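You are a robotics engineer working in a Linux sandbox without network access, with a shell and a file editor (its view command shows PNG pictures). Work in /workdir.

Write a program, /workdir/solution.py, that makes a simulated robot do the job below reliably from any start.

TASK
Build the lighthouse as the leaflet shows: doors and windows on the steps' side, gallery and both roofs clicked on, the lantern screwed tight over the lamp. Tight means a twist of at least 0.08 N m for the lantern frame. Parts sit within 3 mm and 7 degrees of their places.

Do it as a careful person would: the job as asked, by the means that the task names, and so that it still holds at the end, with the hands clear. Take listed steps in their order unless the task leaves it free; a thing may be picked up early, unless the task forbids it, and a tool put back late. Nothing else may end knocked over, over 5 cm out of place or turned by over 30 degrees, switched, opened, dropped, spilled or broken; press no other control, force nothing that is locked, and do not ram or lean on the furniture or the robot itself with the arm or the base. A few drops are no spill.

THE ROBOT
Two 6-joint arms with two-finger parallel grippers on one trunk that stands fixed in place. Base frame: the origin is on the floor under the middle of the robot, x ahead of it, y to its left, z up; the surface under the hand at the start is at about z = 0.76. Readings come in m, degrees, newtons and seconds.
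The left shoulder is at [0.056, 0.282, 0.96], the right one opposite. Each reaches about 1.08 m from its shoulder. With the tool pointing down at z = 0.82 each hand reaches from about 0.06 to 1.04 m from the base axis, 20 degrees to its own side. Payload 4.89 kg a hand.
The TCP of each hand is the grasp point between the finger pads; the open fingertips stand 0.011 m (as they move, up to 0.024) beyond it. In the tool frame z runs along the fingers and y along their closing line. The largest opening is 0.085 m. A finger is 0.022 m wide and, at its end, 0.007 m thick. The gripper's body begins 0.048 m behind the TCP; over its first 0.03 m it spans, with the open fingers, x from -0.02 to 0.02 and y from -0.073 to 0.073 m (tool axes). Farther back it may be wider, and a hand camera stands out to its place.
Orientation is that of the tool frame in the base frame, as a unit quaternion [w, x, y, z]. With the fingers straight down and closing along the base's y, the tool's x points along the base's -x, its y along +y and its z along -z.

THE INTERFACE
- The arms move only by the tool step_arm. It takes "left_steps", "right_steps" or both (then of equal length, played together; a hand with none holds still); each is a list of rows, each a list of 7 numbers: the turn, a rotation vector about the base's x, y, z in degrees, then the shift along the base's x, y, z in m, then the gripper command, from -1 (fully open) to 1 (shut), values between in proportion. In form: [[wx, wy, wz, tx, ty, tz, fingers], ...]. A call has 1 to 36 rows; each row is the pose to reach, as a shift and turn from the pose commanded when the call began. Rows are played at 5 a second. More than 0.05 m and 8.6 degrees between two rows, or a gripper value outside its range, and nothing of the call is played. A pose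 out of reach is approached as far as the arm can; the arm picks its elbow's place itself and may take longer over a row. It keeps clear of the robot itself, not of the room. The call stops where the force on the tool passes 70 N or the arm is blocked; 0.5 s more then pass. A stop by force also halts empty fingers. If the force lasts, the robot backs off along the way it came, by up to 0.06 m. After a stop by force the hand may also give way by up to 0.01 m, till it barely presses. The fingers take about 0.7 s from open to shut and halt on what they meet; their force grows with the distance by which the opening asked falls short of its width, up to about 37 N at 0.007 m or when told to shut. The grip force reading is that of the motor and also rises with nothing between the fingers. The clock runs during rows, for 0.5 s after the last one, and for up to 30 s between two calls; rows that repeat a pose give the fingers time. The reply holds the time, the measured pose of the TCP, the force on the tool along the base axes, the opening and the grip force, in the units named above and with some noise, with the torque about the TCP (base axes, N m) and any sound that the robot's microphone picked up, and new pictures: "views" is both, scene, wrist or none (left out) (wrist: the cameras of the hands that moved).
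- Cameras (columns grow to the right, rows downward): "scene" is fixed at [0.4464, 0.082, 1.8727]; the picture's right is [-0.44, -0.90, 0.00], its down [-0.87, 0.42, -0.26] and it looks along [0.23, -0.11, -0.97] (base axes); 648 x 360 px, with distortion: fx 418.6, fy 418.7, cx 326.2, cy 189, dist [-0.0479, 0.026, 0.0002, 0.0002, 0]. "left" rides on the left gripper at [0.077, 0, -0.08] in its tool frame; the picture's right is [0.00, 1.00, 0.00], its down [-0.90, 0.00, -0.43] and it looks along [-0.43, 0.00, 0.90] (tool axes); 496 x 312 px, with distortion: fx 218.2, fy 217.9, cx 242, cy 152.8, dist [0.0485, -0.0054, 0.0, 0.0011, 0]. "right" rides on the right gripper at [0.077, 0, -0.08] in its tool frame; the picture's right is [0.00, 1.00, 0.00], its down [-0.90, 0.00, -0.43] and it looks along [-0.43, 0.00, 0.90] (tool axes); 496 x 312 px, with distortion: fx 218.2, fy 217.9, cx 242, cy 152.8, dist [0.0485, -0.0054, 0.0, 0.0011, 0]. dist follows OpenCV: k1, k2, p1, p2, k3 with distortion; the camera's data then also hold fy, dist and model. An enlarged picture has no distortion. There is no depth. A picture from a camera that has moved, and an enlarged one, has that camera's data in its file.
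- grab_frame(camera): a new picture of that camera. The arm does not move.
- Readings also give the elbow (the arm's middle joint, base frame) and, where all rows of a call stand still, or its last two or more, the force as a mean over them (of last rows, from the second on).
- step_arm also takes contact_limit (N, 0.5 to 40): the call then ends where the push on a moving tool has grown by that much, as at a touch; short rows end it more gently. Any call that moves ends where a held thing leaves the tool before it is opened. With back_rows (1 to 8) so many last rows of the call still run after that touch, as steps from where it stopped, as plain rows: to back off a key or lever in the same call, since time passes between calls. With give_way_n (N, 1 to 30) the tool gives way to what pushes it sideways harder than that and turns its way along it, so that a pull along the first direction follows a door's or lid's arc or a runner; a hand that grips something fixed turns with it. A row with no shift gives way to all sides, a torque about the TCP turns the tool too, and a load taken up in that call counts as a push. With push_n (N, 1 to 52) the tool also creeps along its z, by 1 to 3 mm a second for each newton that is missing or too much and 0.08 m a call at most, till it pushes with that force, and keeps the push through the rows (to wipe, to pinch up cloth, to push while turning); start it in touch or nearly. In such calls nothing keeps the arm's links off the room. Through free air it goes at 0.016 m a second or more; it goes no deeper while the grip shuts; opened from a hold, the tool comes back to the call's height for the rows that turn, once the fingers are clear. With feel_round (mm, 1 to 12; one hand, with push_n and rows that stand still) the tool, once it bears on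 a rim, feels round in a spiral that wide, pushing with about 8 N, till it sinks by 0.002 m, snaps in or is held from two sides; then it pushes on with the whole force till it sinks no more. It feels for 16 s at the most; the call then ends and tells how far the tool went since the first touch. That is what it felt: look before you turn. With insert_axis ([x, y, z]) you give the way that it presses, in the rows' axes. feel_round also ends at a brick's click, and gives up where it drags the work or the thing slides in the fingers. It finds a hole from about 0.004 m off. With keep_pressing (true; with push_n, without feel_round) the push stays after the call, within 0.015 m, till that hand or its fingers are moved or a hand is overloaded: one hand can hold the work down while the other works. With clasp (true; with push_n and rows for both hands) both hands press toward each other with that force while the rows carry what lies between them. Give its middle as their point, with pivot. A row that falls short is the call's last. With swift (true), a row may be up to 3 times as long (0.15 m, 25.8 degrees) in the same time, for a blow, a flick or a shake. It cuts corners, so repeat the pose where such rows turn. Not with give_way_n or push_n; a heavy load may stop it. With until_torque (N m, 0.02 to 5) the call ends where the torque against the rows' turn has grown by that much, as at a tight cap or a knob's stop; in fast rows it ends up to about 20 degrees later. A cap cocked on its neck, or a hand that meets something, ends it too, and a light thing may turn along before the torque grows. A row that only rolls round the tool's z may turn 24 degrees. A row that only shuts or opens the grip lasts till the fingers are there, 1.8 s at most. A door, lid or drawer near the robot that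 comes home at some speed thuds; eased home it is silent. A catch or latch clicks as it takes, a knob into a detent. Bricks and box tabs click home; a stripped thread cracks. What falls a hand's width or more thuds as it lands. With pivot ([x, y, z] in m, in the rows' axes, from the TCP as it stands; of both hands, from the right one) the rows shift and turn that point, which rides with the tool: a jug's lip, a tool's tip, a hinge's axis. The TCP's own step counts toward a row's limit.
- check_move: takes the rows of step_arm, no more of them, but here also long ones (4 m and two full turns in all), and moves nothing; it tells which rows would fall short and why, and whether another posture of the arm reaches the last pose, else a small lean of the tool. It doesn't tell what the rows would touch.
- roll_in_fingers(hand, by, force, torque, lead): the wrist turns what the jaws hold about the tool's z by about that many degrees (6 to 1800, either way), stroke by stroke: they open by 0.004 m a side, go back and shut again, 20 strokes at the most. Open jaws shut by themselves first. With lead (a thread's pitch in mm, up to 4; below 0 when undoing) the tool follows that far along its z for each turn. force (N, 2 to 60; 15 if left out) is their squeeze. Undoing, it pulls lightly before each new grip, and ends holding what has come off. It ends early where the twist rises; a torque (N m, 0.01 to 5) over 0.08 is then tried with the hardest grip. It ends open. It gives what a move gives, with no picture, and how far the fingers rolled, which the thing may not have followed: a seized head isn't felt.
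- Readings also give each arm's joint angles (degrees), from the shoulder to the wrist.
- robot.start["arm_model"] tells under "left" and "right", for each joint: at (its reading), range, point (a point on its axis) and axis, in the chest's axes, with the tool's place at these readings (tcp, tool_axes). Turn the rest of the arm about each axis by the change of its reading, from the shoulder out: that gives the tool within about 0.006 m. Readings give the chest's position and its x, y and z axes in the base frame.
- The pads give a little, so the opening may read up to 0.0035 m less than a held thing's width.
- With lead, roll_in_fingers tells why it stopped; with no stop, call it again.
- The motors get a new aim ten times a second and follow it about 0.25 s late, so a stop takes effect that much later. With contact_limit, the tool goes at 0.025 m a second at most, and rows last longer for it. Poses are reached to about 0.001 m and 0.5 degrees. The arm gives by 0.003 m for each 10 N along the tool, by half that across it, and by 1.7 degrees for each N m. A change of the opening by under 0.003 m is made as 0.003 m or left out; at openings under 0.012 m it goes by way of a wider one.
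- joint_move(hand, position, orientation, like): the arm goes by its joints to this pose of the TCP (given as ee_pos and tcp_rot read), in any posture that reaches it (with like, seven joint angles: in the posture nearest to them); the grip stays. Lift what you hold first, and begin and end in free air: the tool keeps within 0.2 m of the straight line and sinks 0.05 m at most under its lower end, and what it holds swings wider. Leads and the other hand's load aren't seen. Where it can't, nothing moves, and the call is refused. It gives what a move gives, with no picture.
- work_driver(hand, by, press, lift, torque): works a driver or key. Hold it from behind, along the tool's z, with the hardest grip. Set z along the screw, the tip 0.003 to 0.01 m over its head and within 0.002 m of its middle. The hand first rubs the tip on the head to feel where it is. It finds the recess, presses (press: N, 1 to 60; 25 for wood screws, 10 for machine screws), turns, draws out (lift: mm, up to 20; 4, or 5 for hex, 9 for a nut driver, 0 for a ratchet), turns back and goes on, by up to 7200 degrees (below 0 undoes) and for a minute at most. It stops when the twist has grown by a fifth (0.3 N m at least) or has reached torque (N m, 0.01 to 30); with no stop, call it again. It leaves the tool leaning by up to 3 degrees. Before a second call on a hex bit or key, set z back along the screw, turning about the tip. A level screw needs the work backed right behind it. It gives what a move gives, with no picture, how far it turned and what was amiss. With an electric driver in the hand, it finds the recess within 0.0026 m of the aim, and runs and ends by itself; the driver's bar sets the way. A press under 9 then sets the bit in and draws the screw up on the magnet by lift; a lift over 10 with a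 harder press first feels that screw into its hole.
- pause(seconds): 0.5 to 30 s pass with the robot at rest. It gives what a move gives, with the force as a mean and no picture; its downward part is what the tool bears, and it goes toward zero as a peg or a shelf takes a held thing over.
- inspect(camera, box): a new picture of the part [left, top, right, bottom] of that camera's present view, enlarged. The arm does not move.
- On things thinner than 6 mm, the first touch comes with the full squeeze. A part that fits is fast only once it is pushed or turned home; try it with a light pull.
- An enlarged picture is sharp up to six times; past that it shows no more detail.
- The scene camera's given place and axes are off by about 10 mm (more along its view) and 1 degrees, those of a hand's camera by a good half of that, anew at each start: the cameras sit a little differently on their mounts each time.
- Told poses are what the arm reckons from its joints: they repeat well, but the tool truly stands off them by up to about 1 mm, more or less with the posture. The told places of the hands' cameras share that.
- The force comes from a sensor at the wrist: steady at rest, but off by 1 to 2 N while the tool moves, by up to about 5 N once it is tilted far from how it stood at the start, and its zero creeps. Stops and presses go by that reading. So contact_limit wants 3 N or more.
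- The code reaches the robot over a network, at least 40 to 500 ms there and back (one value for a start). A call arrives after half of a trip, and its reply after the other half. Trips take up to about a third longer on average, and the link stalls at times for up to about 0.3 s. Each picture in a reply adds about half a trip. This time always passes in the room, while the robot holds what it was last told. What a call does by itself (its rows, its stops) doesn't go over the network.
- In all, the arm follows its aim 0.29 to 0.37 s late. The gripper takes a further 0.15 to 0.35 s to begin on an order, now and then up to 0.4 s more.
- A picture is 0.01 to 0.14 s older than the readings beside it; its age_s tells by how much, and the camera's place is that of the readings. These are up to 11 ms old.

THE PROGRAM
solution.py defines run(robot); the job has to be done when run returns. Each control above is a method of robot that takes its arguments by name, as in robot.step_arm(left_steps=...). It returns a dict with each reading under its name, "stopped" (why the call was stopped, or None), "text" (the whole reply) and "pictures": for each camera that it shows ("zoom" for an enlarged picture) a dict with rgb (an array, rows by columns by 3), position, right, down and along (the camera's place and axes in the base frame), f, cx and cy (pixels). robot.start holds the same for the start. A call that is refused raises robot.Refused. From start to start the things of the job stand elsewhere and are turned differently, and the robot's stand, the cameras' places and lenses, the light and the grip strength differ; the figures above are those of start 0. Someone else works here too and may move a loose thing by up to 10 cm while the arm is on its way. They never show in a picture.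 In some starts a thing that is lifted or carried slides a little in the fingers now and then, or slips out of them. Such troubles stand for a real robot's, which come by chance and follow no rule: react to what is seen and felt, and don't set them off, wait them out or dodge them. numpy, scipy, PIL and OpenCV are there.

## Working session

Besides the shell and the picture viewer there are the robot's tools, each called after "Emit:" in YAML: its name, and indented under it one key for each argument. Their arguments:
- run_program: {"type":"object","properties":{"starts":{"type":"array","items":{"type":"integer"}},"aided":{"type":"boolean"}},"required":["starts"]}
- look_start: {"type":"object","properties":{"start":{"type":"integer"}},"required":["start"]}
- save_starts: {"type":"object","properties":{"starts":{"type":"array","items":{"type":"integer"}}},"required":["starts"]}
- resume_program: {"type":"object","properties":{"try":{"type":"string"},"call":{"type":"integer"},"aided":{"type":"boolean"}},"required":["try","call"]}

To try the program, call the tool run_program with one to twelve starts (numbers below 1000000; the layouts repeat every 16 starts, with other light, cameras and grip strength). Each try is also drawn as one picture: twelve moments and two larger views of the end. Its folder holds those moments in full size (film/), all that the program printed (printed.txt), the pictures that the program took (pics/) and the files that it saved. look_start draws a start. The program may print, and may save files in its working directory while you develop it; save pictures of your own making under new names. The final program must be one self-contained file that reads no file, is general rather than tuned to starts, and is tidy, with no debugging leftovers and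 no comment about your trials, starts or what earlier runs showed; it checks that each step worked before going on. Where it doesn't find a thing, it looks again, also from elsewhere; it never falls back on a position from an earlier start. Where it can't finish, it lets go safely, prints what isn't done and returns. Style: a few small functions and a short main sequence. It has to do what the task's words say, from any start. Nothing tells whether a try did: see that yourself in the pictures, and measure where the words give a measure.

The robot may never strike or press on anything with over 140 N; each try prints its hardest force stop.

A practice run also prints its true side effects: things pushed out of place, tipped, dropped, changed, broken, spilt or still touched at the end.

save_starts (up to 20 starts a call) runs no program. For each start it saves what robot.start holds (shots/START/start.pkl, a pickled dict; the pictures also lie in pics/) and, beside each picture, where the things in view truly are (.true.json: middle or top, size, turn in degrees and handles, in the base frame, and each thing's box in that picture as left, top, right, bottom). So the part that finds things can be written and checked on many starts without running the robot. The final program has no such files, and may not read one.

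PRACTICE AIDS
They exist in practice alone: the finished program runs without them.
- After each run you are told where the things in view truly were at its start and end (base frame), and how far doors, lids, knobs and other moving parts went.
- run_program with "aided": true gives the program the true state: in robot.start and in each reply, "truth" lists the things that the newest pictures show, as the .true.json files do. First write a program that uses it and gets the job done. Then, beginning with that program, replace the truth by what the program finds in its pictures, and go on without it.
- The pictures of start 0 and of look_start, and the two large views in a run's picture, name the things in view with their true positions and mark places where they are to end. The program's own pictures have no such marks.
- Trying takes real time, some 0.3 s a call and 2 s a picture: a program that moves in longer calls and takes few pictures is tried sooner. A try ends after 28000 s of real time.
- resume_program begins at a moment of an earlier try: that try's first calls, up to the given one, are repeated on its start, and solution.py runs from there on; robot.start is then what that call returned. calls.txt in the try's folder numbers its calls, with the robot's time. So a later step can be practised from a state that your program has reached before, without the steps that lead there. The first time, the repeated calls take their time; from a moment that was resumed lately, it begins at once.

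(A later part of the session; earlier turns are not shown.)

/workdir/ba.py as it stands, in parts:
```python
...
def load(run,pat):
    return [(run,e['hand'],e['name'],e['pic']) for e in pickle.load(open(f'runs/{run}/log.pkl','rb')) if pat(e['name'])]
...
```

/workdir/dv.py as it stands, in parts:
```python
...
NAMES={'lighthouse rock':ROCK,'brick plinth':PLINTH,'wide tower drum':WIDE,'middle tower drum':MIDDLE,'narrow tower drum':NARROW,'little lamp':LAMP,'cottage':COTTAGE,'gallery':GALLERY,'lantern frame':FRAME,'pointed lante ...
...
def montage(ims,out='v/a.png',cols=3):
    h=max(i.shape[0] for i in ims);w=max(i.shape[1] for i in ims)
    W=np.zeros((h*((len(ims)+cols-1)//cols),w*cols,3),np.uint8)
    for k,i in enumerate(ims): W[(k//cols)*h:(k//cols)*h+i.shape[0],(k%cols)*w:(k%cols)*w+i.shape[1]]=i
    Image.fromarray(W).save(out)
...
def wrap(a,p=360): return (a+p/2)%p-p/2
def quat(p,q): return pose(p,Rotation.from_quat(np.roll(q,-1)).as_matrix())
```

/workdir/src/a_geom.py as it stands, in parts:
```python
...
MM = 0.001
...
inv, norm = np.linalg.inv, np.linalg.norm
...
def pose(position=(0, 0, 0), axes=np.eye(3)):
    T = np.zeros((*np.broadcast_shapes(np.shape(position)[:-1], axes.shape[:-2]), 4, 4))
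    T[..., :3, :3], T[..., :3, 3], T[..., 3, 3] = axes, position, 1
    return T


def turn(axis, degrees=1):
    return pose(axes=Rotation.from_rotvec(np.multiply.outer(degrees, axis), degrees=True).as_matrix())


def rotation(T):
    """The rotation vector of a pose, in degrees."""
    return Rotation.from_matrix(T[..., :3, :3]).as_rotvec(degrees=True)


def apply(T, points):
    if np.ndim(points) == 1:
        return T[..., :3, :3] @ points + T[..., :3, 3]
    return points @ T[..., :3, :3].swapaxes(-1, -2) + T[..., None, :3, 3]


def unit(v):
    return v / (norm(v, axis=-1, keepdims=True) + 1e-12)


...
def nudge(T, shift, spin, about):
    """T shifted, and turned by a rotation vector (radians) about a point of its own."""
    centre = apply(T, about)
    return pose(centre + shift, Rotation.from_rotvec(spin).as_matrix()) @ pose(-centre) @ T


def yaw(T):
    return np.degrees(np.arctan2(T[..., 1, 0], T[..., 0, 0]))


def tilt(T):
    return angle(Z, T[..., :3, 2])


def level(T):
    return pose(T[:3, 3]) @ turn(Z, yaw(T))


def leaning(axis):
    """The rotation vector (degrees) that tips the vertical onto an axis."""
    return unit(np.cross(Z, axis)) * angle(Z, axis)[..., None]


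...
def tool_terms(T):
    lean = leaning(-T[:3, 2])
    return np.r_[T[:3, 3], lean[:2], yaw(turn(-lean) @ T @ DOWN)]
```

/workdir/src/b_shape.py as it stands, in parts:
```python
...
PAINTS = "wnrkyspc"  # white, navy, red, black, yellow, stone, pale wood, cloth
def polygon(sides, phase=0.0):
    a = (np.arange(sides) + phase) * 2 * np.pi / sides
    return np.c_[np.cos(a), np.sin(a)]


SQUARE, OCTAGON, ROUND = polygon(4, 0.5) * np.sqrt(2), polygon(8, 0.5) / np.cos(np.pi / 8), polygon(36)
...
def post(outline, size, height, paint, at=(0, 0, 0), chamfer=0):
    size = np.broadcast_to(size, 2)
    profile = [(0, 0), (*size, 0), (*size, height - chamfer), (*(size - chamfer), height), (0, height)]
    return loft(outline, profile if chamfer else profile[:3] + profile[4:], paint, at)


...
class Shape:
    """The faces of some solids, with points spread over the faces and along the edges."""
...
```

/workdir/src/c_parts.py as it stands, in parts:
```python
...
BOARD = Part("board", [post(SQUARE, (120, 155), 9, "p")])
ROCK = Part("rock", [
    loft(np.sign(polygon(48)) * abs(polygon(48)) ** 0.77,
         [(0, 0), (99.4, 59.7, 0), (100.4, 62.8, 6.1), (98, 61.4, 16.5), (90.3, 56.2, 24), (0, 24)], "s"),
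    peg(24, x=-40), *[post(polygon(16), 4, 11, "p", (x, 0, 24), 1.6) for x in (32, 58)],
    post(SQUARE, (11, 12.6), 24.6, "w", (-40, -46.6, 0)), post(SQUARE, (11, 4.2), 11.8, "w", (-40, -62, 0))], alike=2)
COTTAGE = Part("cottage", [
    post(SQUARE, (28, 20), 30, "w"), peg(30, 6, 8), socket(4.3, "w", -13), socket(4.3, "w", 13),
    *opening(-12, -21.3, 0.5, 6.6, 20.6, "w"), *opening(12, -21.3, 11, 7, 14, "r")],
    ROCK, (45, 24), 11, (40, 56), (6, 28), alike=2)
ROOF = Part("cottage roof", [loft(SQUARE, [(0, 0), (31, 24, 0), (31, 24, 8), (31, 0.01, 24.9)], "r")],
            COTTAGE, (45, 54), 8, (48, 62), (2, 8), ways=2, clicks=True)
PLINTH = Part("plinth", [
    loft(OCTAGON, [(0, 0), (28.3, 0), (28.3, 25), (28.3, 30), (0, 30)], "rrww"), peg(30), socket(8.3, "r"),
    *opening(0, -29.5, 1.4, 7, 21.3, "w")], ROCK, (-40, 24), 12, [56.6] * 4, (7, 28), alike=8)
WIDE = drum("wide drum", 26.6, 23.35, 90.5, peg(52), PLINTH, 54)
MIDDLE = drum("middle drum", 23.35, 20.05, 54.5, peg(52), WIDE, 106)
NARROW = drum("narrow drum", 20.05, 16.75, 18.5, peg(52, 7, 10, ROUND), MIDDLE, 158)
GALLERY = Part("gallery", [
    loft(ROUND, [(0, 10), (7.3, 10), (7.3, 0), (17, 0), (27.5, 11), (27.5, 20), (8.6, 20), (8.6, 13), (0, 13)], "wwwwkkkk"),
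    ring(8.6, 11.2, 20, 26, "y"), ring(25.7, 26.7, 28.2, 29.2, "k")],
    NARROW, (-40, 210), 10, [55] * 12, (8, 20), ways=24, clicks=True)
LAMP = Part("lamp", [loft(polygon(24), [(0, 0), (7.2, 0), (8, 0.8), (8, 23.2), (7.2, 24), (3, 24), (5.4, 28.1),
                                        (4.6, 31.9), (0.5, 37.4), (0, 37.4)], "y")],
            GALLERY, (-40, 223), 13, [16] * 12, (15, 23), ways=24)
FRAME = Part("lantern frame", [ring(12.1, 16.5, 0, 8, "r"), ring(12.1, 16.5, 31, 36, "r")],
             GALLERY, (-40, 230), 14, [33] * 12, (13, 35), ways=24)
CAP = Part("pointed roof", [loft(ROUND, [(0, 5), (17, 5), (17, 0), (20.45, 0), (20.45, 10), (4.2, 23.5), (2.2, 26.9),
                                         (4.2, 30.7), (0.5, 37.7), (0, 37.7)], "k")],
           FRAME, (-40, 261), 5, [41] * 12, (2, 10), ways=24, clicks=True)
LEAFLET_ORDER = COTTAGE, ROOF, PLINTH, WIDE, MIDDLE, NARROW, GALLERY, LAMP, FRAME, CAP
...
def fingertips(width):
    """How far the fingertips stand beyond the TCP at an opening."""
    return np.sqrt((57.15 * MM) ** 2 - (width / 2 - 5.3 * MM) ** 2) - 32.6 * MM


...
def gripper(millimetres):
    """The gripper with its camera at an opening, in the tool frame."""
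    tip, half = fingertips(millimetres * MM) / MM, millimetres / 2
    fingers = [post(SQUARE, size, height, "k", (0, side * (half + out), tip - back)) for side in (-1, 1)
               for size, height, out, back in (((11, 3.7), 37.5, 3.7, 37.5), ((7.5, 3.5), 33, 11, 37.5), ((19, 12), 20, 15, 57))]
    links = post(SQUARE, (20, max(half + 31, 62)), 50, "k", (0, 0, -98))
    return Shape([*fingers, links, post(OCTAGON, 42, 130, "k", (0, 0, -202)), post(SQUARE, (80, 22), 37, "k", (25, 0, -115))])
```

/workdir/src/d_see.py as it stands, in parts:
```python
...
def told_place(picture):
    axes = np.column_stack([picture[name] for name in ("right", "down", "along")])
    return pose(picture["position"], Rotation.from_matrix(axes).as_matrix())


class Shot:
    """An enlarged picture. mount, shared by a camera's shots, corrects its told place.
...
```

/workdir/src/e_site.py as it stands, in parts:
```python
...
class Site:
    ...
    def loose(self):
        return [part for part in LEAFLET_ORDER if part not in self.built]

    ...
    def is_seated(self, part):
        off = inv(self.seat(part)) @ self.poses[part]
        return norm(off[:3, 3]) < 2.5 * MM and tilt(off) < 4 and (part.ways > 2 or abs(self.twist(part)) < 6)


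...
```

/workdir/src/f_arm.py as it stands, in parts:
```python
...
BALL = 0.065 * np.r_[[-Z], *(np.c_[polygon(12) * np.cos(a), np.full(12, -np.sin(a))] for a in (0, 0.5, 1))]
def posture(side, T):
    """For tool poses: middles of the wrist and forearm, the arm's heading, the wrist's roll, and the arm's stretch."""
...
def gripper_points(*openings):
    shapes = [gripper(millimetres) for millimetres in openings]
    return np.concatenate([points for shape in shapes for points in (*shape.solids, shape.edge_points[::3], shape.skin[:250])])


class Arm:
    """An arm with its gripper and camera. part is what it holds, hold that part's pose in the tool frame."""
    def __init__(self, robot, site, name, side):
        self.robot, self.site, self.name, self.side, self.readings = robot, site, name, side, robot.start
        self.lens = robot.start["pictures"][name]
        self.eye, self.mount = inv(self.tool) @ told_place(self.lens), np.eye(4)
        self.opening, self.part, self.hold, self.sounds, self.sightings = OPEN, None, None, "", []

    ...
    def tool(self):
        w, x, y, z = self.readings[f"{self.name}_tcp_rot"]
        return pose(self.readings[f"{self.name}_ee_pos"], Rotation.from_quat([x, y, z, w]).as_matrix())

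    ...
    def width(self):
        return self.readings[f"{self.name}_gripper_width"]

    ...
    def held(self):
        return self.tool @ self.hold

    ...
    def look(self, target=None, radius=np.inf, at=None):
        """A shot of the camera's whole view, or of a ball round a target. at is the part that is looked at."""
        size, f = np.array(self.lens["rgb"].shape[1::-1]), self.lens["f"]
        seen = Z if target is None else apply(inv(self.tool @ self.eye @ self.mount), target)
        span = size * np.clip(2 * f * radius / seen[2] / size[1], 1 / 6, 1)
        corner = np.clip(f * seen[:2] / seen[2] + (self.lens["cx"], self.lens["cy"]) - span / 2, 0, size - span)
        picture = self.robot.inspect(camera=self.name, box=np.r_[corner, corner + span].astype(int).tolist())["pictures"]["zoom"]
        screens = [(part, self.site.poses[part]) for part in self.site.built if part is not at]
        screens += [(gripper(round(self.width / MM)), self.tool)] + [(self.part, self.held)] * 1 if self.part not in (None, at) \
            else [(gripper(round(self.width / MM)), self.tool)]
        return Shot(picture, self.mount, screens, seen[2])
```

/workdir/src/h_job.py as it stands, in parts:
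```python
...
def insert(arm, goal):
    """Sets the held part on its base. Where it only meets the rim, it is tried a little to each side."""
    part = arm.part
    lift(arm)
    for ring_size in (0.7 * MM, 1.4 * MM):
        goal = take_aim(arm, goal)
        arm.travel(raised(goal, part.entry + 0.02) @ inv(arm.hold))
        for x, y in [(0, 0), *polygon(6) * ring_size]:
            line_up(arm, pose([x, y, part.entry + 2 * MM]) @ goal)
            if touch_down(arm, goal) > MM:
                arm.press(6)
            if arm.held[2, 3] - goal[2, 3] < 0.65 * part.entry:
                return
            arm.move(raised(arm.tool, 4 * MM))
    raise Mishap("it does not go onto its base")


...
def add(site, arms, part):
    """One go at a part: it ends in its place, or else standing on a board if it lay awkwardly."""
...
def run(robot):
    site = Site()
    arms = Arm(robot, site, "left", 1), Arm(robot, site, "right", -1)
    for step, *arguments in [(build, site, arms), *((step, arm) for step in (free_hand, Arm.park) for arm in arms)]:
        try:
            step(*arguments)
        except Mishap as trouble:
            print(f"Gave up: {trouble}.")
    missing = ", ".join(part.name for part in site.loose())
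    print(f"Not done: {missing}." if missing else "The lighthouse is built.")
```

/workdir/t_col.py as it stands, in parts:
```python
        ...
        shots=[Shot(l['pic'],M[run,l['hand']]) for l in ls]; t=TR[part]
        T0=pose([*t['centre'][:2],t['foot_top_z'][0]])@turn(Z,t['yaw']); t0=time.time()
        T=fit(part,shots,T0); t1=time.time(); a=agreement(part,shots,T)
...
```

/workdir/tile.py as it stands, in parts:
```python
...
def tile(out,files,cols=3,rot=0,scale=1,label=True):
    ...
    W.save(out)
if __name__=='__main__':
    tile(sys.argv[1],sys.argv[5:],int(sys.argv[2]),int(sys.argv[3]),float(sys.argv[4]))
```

```bash
cd /workdir && python - <<'EOF'
s=open('src/f_arm.py').read()
a=s.index("        screens = [(part, self.site.poses[part])"); b=s.index("        return Shot(picture")
s=s[:a]+'''        screens = [(part, self.site.poses[part]) for part in self.site.built] + [(gripper(round(self.width / MM)), self.tool)]
        screens += [(self.part, self.held)] if self.part else []
'''+s[b:].replace("self.mount, screens,","self.mount, [screen for screen in screens if screen[0] is not at],")
open('src/f_arm.py','w').write(s)
s=open('src/h_job.py').read()
s=s.replace('''    missing = ", ".join(part.name for part in site.loose())''','''    missing = ", ".join(part.name for part in LEAFLET_ORDER if part not in site.built or not site.is_seated(part))''')
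open('src/h_job.py','w').write(s)
EOF
which gcc cc g++ clang tcc; python -c "import numba" ; cat > fake.py <<'EOF'
# rough local stand-in for the robot: logic tests only
exec(open('/workdir/dv.py').read())
RGB=dict(w=(225,220,210),n=(30,32,90),r=(200,38,30),k=(42,40,38),y=(225,170,25),s=(150,142,122),p=(222,185,125),c=(20,80,155))
RGBA=np.array([RGB[c] for c in PAINTS],float)
TABLE=Shape([post(SQUARE,(300,1000),1,'c')])
def layout(s):
    th={}
    for f in [f for k in (0,16,32) for f in glob.glob(f'/workdir/shots/{s%16+k}/pics/*.true.json')]:
        for t in json.load(open(f))['things']: th[t['name'],t['centre'][1]>0.05 and 'board' in t['name']]=t
    boards=[pose([*t['centre'][:2],.76])@turn(Z,t['yaw']+90) for (n,_),t in th.items() if 'board' in n]
    P={}
    for (n,_),t in th.items():
        if n not in NAMES: continue
        p=NAMES[n]; c=np.array(t['centre']); T=turn(Z,t['yaw'])
        if t['tilt']>3:
            B=min(boards,key=lambda B:norm(B[:3,3]-c)); q=apply(inv(B),c)[:2]; k=np.argmax(abs(q)-(.12,.155)); out=B[:3,k]*np.sign(q[k])
            T=turn(np.cross(Z,out),t['tilt'])@T; T=pose(c-apply(T,p.middle))@T; T[2,3]+=.76-apply(T,p.corners)[:,2].min()
        else: T=pose([*c[:2],t['foot_top_z'][0]])@T
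        P[p]=T
    return boards,P
def render(items,C,f,cx,cy,W=496,H=312,S=2):
    f,cx,cy=f*S,(cx+.5)*S-.5,(cy+.5)*S-.5; W*=S;H*=S
    zb=np.zeros((H,W),np.float32); im=np.zeros((H,W,3),np.float32)+(170,135,95)
    for shape,T in items:
        tri=apply(inv(C)@T,shape.triangles); n=np.tile(shape.normal,(2,1))@T[:3,:3].T
        col=RGBA[np.tile(shape.paint,2)]*(.72+.28*n@unit(np.array([.3,.4,1])))[:,None]
        pix=tri[...,:2]*f/np.maximum(tri[...,2:],1e-3)+(cx,cy); behind=(tri[...,2]<.005)
        ok=(np.linalg.det(tri)<-1e-13)&~behind.all(1)&(behind.any(1)|((pix.max(1)>0).all(1)&(pix.min(1)<(W,H)).all(1)))
        if shape.radius>.12 and shape.paint[0]==3: ok&=~behind.any(1)
        Mi=inv(tri[ok].swapaxes(1,2))
        for M,p,b,c in zip(Mi,pix[ok],behind[ok].any(1),col[ok]):
            x0,y0=(0,0) if b else np.clip(p.min(0),0,(W,H)).astype(int); x1,y1=(W,H) if b else np.clip(p.max(0)+2,0,(W,H)).astype(int)
            M=M.astype(np.float32); u=(np.arange(x0,x1,dtype=np.float32)-np.float32(cx))/np.float32(f); v=(np.arange(y0,y1,dtype=np.float32)[:,None]-np.float32(cy))/np.float32(f)
            w=[M[i,0]*u+(M[i,1]*v+M[i,2]) for i in range(3)]; d=w[0]+w[1]+w[2]
            m=(w[0]>=0)&(w[1]>=0)&(w[2]>=0)&(d>zb[y0:y1,x0:x1]); zb[y0:y1,x0:x1][m]=d[m]; im[y0:y1,x0:x1][m]=c
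    im=cv2.GaussianBlur(cv2.resize(im,None,fx=1/S,fy=1/S,interpolation=cv2.INTER_AREA),(0,0),.7)
    return (im+np.random.normal(0,2,im.shape)).clip(0,255).astype(np.uint8)
@lru_cache(None)
def hulls(shape): return [ConvexHull(s).equations for s in shape.solids if np.ptp(s,axis=0).min()>2.5*MM]
def inside(shape,T,pts,slack=.3*MM):
    q=apply(inv(T),pts); q=q[norm(q-shape.middle,axis=1)<shape.radius]
    return len(q) and any(((q@E[:,:3].T+E[:,3]).max(1)<-slack).any() for E in hulls(shape))
class Fake:
    class Refused(Exception): pass
    def __init__(s,seed,moves=0,slips=0,slides=0):
        s.rng=np.random.default_rng(seed); s.boards,s.P=layout(seed); s.t=0; s.moves,s.slips,s.slides=moves,slips,slides; s.n=0; s.pics=0
        st=pickle.load(open(f'/workdir/shots/{seed%16}/start.pkl','rb')); s.T={h:quat(st[h+'_ee_pos'],st[h+'_tcp_rot']) for h in ('left','right')}
        s.eye={h:inv(s.T[h])@told_place(st['pictures'][h]) for h in s.T}; s.lens=st['pictures']; s.start=st
        s.mount={h:pose(s.rng.normal(size=3)*4*MM)@turn(s.rng.normal(size=3)*.4) for h in s.T}
        s.w={h:.085 for h in s.T}; s.held={h:None for h in s.T}; s.fast=set(); s.turned=0; s.events=[]; s.keep=[]
        back=max(apply(B,BOARD.corners)[:,0].max() for B in s.boards)+.03; R=s.P[ROCK]
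        s.leaf=(Shape([post(SQUARE,(2,210),335,'w')]),pose([max(back,R[0,3]+.11),R[1,3],.76])@turn(Y,36))
        s.front=min(min(apply(B,BOARD.corners)[:,0].min() for B in s.boards)-.06,.5)
    def ev(s,*a): s.events.append(a[0]); print('   [world %.0fs]'%s.t,*a)
    def things(s): return [(TABLE,pose([s.front+.3,0,.759])),s.leaf,*[(BOARD,B) for B in s.boards],*s.P.items()]
    def seat(s,p): return s.P[ROCK]@p.seat
    def onseat(s,p,T=None):
        T=s.P[p] if T is None else T; d=(T-s.seat(p))[:3,3]; return p is ROCK or (norm(d[:2])<3*MM and d[2]<p.entry-MM and tilt(T)<6)
    def floor(s,p,T,push):
        S=s.seat(p); d=norm((T-S)[:2,3]); per=360/p.ways if p.ways>2 else 180 if p in (ROOF,COTTAGE) else 90
        if d<.02 and tilt(T)<15 and s.onseat(p.base) and T[2,3]>S[2,3]-.02:
            tol={CAP:.55,FRAME:1,LAMP:1.2}.get(p,1.7 if push else .8)*MM
            if T[2,3]>S[2,3]+p.entry-1.5*MM and (d>tol or (p.ways<3 and abs(wrap(yaw(T)-yaw(S),per))>6)): return S[2,3]+p.entry
            if p.clicks and p not in s.fast and push<22: return S[2,3]+1.5*MM
            return S[2,3]+(max(4.5-s.turned/240,0)*MM if p is FRAME else 0)
        c=apply(T,p.corners); m=apply(T,p.middle); g=s.ground(m)
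        return T[2,3]+g-c[:,2].min() if tilt(T)<8 or tilt(T)>40 or g==.76 else T[2,3]+.76-c[:,2].min()
    def ground(s,m):
        if inside(ROCK,s.P[ROCK],np.array([[*m[:2],.78]])): return .784
        return .769 if any((abs(apply(inv(B),m)[:2])<(.12,.155)).all() for B in s.boards) else .76
    def settle(s,p,T):
        if s.onseat(p,T): S=s.seat(p); T=level(T); T[:2,3]=S[:2,3]; s.P[p]=T; return
        com=p.skin.mean(0)*(0,0,1); E=p.hull.equations; dirs=unit(s.rng.normal(size=(1,3))*.01-T[2,:3])
        for _ in range(300):
            k=(p.corners-com)@dirs[0]; c=p.corners[k.argmax()]-com; dirs=unit(dirs-.02*unit(c-k.max()*dirs[0]))
        n=E[(E[:,:3]@dirs[0]).argmax(),:3]; m=apply(T,p.middle); R=pose(axes=T[:3,:3]); R=turn(-leaning(-R[:3,:3]@n))@R
        for i in range(200):
            q=m+s.rng.normal(size=3)*i*.0004
            if all(o is p or norm((apply(s.P[o],o.middle)-q)[:2])>p.radius+o.radius*.9 for o in s.P if o is not ROCK) and len({s.ground(q+p.radius*np.r_[d,0]) for d in polygon(8)})==1 and s.front+.03<q[0]<s.leaf[1][0,3]-p.radius: break
        T=pose(q-apply(R,p.middle))@R; T[2,3]+=s.ground(q)-apply(T,p.corners)[:,2].min(); s.P[p]=T
    def bump(s,h,T):
        pts=np.r_[apply(T,gripper_points(round(s.w[h]/MM))),(posture(1 if h=='left' else -1,T)[0][:,None]+BALL*.9).reshape(-1,3)]
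        if (pts[:,2]<.7597).any(): return 'table'
        mine=s.held[h] and s.held[h][0]
        for sh,P in s.things()[1:]:
            if sh is mine or (sh is GALLERY and mine in (None,LAMP,FRAME) and norm((T-P)[:2,3])<.006 and s.onseat(sh)): continue
            if inside(sh,P,pts,1.8*MM if sh in LEAFLET_ORDER else .3*MM): return getattr(sh,'name','leaflet')
            if mine and sh not in (mine.base,BOARD,ROCK) and norm((s.P[mine]-s.seat(mine))[:2,3])>.005 and inside(sh,P,apply(T@s.held[h][1],mine.skin[:200]),MM): return 'held part on '+getattr(sh,'name','leaflet')
    def fingers(s,h,w):
        T=s.T[h]
        if s.held[h]:
            if w>s.w[h]: p=s.held[h][0]; s.held[h]=None; s.w[h]=w; (p is GALLERY and p in s.fast) or (tilt(s.P[p])>8 and s.ev('released tilted',p.name,tilt(s.P[p])), s.settle(p,s.P[p]))
            return
        if w<s.w[h]:
            best=None
            for p in LEAFLET_ORDER:
                q=apply(inv(T)@s.P[p],np.r_[p.skin,p.edge_points]); q=q[(abs(q[:,0])<.011)&(q[:,2]<fingertips(s.w[h]*.8))&(q[:,2]>-.015)&(abs(q[:,1])<s.w[h]/2+.002)]
                if len(q)>3 and np.ptp(q[:,1])>w and (not best or np.ptp(q[:,1])>np.ptp(best[1][:,1])): best=p,q
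            if best:
                p,q=best; H=inv(T)@s.P[p]; H[1,3]-=apply(H,Z*.01)[1]; w=min(np.ptp(q[:,1]),p.widths.max()); s.held[h]=[p,H]
        s.w[h]=w
    def step_arm(s,contact_limit=None,push_n=None,until_torque=None,**kw):
        (h,rows),=kw.items(); h=h[:-6]; rows=np.array(rows); T0=s.T[h]; stop=None; heard=''; s.n+=1; side=1 if h=='left' else -1
        poses=[pose(T0[:3,3]+r[3:6])@turn(r[:3])@pose(axes=T0[:3,:3]) for r in rows]
        for A,B in zip([T0]+poses,poses):
            if norm((A-B)[:3,3])>.05 or norm(rotation(B@inv(A)))>8.6: raise s.Refused('row too long')
        if len(rows)>36 or abs(rows[:,6]).max()>1: raise s.Refused('rows')
        s.fingers(h,(1-rows[0,6])*.0425)
        if norm(rows[-1,:3])>1 and not until_torque: poses[-1]=pose(s.rng.normal(size=3)*.3*MM)@poses[-1]
        for B in poses:
            A=s.T[h]; d=norm((A-B)[:3,3]); n=int(d/(.5*MM if contact_limit==3 else 3*MM if contact_limit else .02))+1; s.t+=max(.2,d/.025 if contact_limit else 0)
            _,_,roll,st=posture(side,B)
            if abs(roll)>175 or abs(roll-posture(side,A)[2])>30 or st>.817: s.ev('LIMIT',roll,st); stop='blocked'; break
            for k in np.arange(1,n+1)/n:
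                T=pose(A[:3,3]+(B-A)[:3,3]*k)@turn(rotation(B@inv(A))*k)@pose(axes=A[:3,:3]); hit=s.bump(h,T) if T[2,3]<1.12 else None
                if hit and not s.bump(h,s.T[h]): s.ev('touch' if contact_limit else 'COLLISION',hit); stop='force'; break
                if s.held[h]:
                    p,H=s.held[h]; Q=T@H; dy=wrap(yaw(Q)-yaw(s.P[p]))
                    if p is GALLERY and p in s.fast:
                        for i,o in enumerate((NARROW,MIDDLE,WIDE,PLINTH)):
                            s.P[o]=s.P[o]@turn(Z,dy); rel=wrap(yaw(s.P[o])-yaw(s.P[o.base])); dy=rel-np.clip(rel,-3.7,3.7)
                    if p is FRAME and push_n and s.onseat(p,Q):
                        s.turned-=dy
                        if s.turned>1080:
                            s.fast.add(p); stop='the torque rose'; s.turned=1080
                            for i,o in enumerate((PLINTH,WIDE,MIDDLE,NARROW)): s.P[o]=s.seat(o)@turn(Z,-3.7*(i+1))
                    z=s.floor(p,Q,push_n or 0)
                    if push_n:
                        T[2,3]+=z-Q[2,3]
                        if p.clicks and p not in s.fast and abs(z-s.seat(p)[2,3])<1e-6: s.fast.add(p); heard='\nheard: snap'
                    elif Q[2,3]<z-1e-5 and T[2,3]<s.T[h][2,3]-1e-5:
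                        T[2,3]+=z-Q[2,3]; stop='force'
                        if not contact_limit: s.ev('unguarded contact',p.name)
                    s.P[p]=T@H
                s.T[h]=T
                if stop: break
            if s.held[h] and not (stop or contact_limit or push_n) and d>.005:
                p,H=s.held[h]
                if s.rng.random()<s.slips:
                    s.held[h]=None; s.w[h]=0; stop='the held thing left the tool'; Q=s.P[p]
                    s.settle(p,nudge(Q,s.rng.normal(size=3)*.02,s.rng.normal(size=3)*min((Q[2,3]-.77)*10,1.5),p.middle)); s.ev('slip',p.name,tilt(s.P[p]),s.P[p][:3,3])
                elif s.rng.random()<s.slides:
                    s.held[h][1]=H=pose(s.rng.normal(size=3)*(.0015,0,.001)+Z*.002)@turn(Y,s.rng.normal()*5)@H; s.P[p]=s.T[h]@H; s.ev('slide',p.name)
            if not s.held[h] and s.moves:
                for p in LEAFLET_ORDER:
                    if norm(apply(s.P[p],p.middle)-s.T[h][:3,3])<.11 and not s.onseat(p) and s.rng.random()<s.moves:
                        s.settle(p,pose(np.r_[unit(s.rng.normal(size=2))*s.rng.uniform(.03,.1),0])@s.P[p]); s.ev('moved',p.name)
            if stop: break
        s.t+=.8; r=dict(stopped=stop,text='x'+heard,t=s.t)
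        for k,T in s.T.items():
            r.update({k+'_ee_pos':T[:3,3].round(4).tolist(),k+'_tcp_rot':np.roll(Rotation.from_matrix(T[:3,:3]).as_quat(),1).round(3).tolist(),k+'_gripper_width':round(s.w[k],4),k+'_force':[0,0,0],k+'_moment':[0,0,0]})
        return r
    def inspect(s,camera,box):
        l,t,r,b=box; assert 0<=l<r<=496 and 0<=t<b<=312,box
        L=s.lens[camera]; k=min(496/(r-l),312/(b-t)); f,cx,cy=L['f']*k,(L['cx']-l+.5)*k-.5,(L['cy']-t+.5)*k-.5; C=s.T[camera]@s.eye[camera]; s.t+=.4; s.pics+=1
        rgb=render(s.things()+[(gripper(round(s.w[camera]/MM)),s.T[camera])],C@s.mount[camera],f,cx,cy); s.keep=(s.keep+[rgb])[-24:]
        return dict(pictures=dict(zoom=dict(rgb=rgb,f=f,cx=cx,cy=cy,position=C[:3,3],right=C[:3,0],down=C[:3,1],along=C[:3,2])))
    def verdict(s):
        bad=[p.name for p in LEAFLET_ORDER if not s.onseat(p) or abs((s.P[p]-s.seat(p))[2,3])>.002 or (p.ways<3 and abs(wrap(yaw(s.P[p])-yaw(s.seat(p)),360/p.ways))>7) or ((p.clicks or p is FRAME) and p not in s.fast)]
        return f"{'OK' if not bad else 'BAD '+str(bad)} t={s.t:.0f} calls={s.n} pics={s.pics} {dict(Counter(s.events))}"
if __name__=='__main__':
    if os.environ.get('TRACE'): exec(open('/workdir/trace.py').read())
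    for seed in sys.argv[1].split(','):
        t0=time.time(); robot=Fake(int(seed),*map(float,sys.argv[2:])); chance=np.random.default_rng(0)
        try: run(robot)
        finally: print('==',seed,robot.verdict(),'%.0fs'%(time.time()-t0),flush=True); montage([k[::2,::2] for k in robot.keep],f'/workdir/v/f{seed}.png',6)
EOF
cat > trace.py <<'EOF'


# ---------------------------------------------------------------- development tracing (not part of the final program)
import pickle, time
np.set_printoptions(precision=2, suppress=True, linewidth=200)
TRACE = dict(log=[], truth={}, arm=None, scores=[])
TRUE_NAMES = {'lighthouse rock': ROCK, 'brick plinth': PLINTH, 'wide tower drum': WIDE, 'middle tower drum': MIDDLE, 'narrow tower drum': NARROW, 'little lamp': LAMP, 'cottage': COTTAGE, 'gallery': GALLERY, 'lantern frame': FRAME, 'pointed lantern roof': CAP, 'cottage roof': ROOF}
def _show(T): return f"{(T[:3,3]/MM).round(1)} yaw {yaw(T):.1f} tilt {tilt(T):.1f}"
def _wrap(name, after):
    inner = globals()[name]
    def outer(*a, **k):
        TRACE['scores'].clear()
        try: r = inner(*a, **k)
        except Mishap as e:
            print(f"  #{len(TRACE['log'])} {name} FAILED {e}", np.array(TRACE['scores'][-6:])); raise
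        t = after(r, *a)
        if t: print(f"  #{len(TRACE['log'])} {name}", t)
        return r
    globals()[name] = outer
def _keep(name, value):
    inner = globals()[name]
    def outer(*a):
        r = inner(*a); TRACE['scores'].append(value(r)); return r
    globals()[name] = outer
_keep('evidence', float); _keep('front_found', lambda r: r[1]); _keep('agreement', lambda r: r.mean() if len(r) else 0)
_wrap('calibrate', lambda r, arm: f"{arm.name} {_show(arm.site.poses[ROCK])} mount {arm.mount[:3,3]/MM} {rotation(arm.mount)} {np.array(TRACE['scores'])}")
_wrap('find_board', lambda r, *a: _show(r))
_wrap('assign', lambda r, site, arms: ' '.join(f"{p.name[:6]}:{s:.2f}{(T[:2,3]*100).round().astype(int)}/{tilt(T):.0f}" for arm in arms for s, p, T in arm.sightings if site.poses.get(p) is T))
_wrap('examine', lambda r, arm, p: f"{p.name} {_show(arm.site.poses[p])} lead/ev {np.array(TRACE['scores'][-7::2])}")
_wrap('measure', lambda r, arm, p, T, *a: f"{p.name[:6]} d {(r-T)[:3,3]/MM} {rotation(r@inv(T))} {TRACE['scores'][-1]:.2f}")
_wrap('grasp', lambda r, arm, p, hold, w: f"w {arm.width/MM:.1f} {tool_terms(arm.tool)[3:]} off {(arm.hold-hold)[:3,3]/MM}")
_wrap('line_up', lambda r, arm, g: f"{(arm.held-g)[:3,3]/MM} {rotation(arm.held@inv(g))}")
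_wrap('touch_down', lambda r, arm, g: f"{(arm.held-g)[:3,3]/MM} F {arm.readings[arm.name+'_force']}")
_wrap('twists', lambda r, *a: str(r))
_wrap('swing', lambda r, arm, c, d, *a: f"{d:.0f} z {arm.held[2,3]/MM:.1f} M {arm.readings[arm.name+'_moment']} F {arm.readings[arm.name+'_force']} {(r or '')[:90]}")
_press = Arm.press
def _traced_press(arm, n):
    _press(arm, n); print(f"  #{len(TRACE['log'])} press {n} {(arm.held-arm.site.seat(arm.part))[:3,3]/MM} F {arm.readings[arm.name+'_force']} {arm.sounds}")
Arm.press = _traced_press
_run = run
def run(robot):
    class Logged:
        start, Refused = robot.start, robot.Refused
        def __getattr__(self, name):
            def call(**k):
                r = getattr(robot, name)(**k); TRACE['log'].append((name, k, r)); return r
            return call
    TRACE['log'].clear()
    try: _run(Logged())
    finally:
        if not hasattr(robot, 'verdict'): pickle.dump((robot.start, TRACE['log']), open('log.pkl', 'wb'))
EOF
export OMP_NUM_THREADS=1 OPENBLAS_NUM_THREADS=1; TRACE=1 timeout 550 python fake.py 0 2>&1 | tail -70
```

```text
  #13 calibrate left [702.   63.  760.1] yaw 33.0 tilt 0.0 mount [ 0.54 -0.34  2.84] [ 0.07 -0.22  0.18] [0.69 0.49]
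  #20 find_board [696.2 363.1 760.1] yaw -1.0 tilt 0.0
   [world 57s] LIMIT 51.57389110819729 0.824051067029433
  #27 calibrate FAILED the right arm did not get where it was sent []
Trying again: the right arm did not get where it was sent.
   [world 71s] LIMIT 51.49546161927196 0.8212999670925265
  #33 calibrate FAILED the right arm did not get where it was sent []
Trying again: the right arm did not get where it was sent.
   [world 86s] LIMIT 51.622295911988566 0.8242076417658798
  #39 calibrate FAILED the right arm did not get where it was sent []
Gave up: the right arm did not get where it was sent.
Not done: cottage, cottage roof, plinth, wide drum, middle drum, narrow drum, gallery, lamp, lantern frame, pointed roof.
== 0 BAD ['cottage', 'cottage roof', 'plinth', 'wide drum', 'middle drum', 'narrow drum', 'gallery', 'lamp', 'lantern frame', 'pointed roof'] t=92 calls=26 pics=15 {'LIMIT': 3} 14swhich: no gcc in (/usr/local/sbin:/usr/local/bin:/usr/sbin:/usr/bin:/sbin:/bin)
which: no cc in (/usr/local/sbin:/usr/local/bin:/usr/sbin:/usr/bin:/sbin:/bin)
which: no g++ in (/usr/local/sbin:/usr/local/bin:/usr/sbin:/usr/bin:/sbin:/bin)
which: no clang in (/usr/local/sbin:/usr/local/bin:/usr/sbin:/usr/bin:/sbin:/bin)
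which: no tcc in (/usr/local/sbin:/usr/local/bin:/usr/sbin:/usr/bin:/sbin:/bin)
Traceback (most recent call last):
  File "<string>", line 1, in <module>
    import numba
ModuleNotFoundError: No module named 'numba'
```

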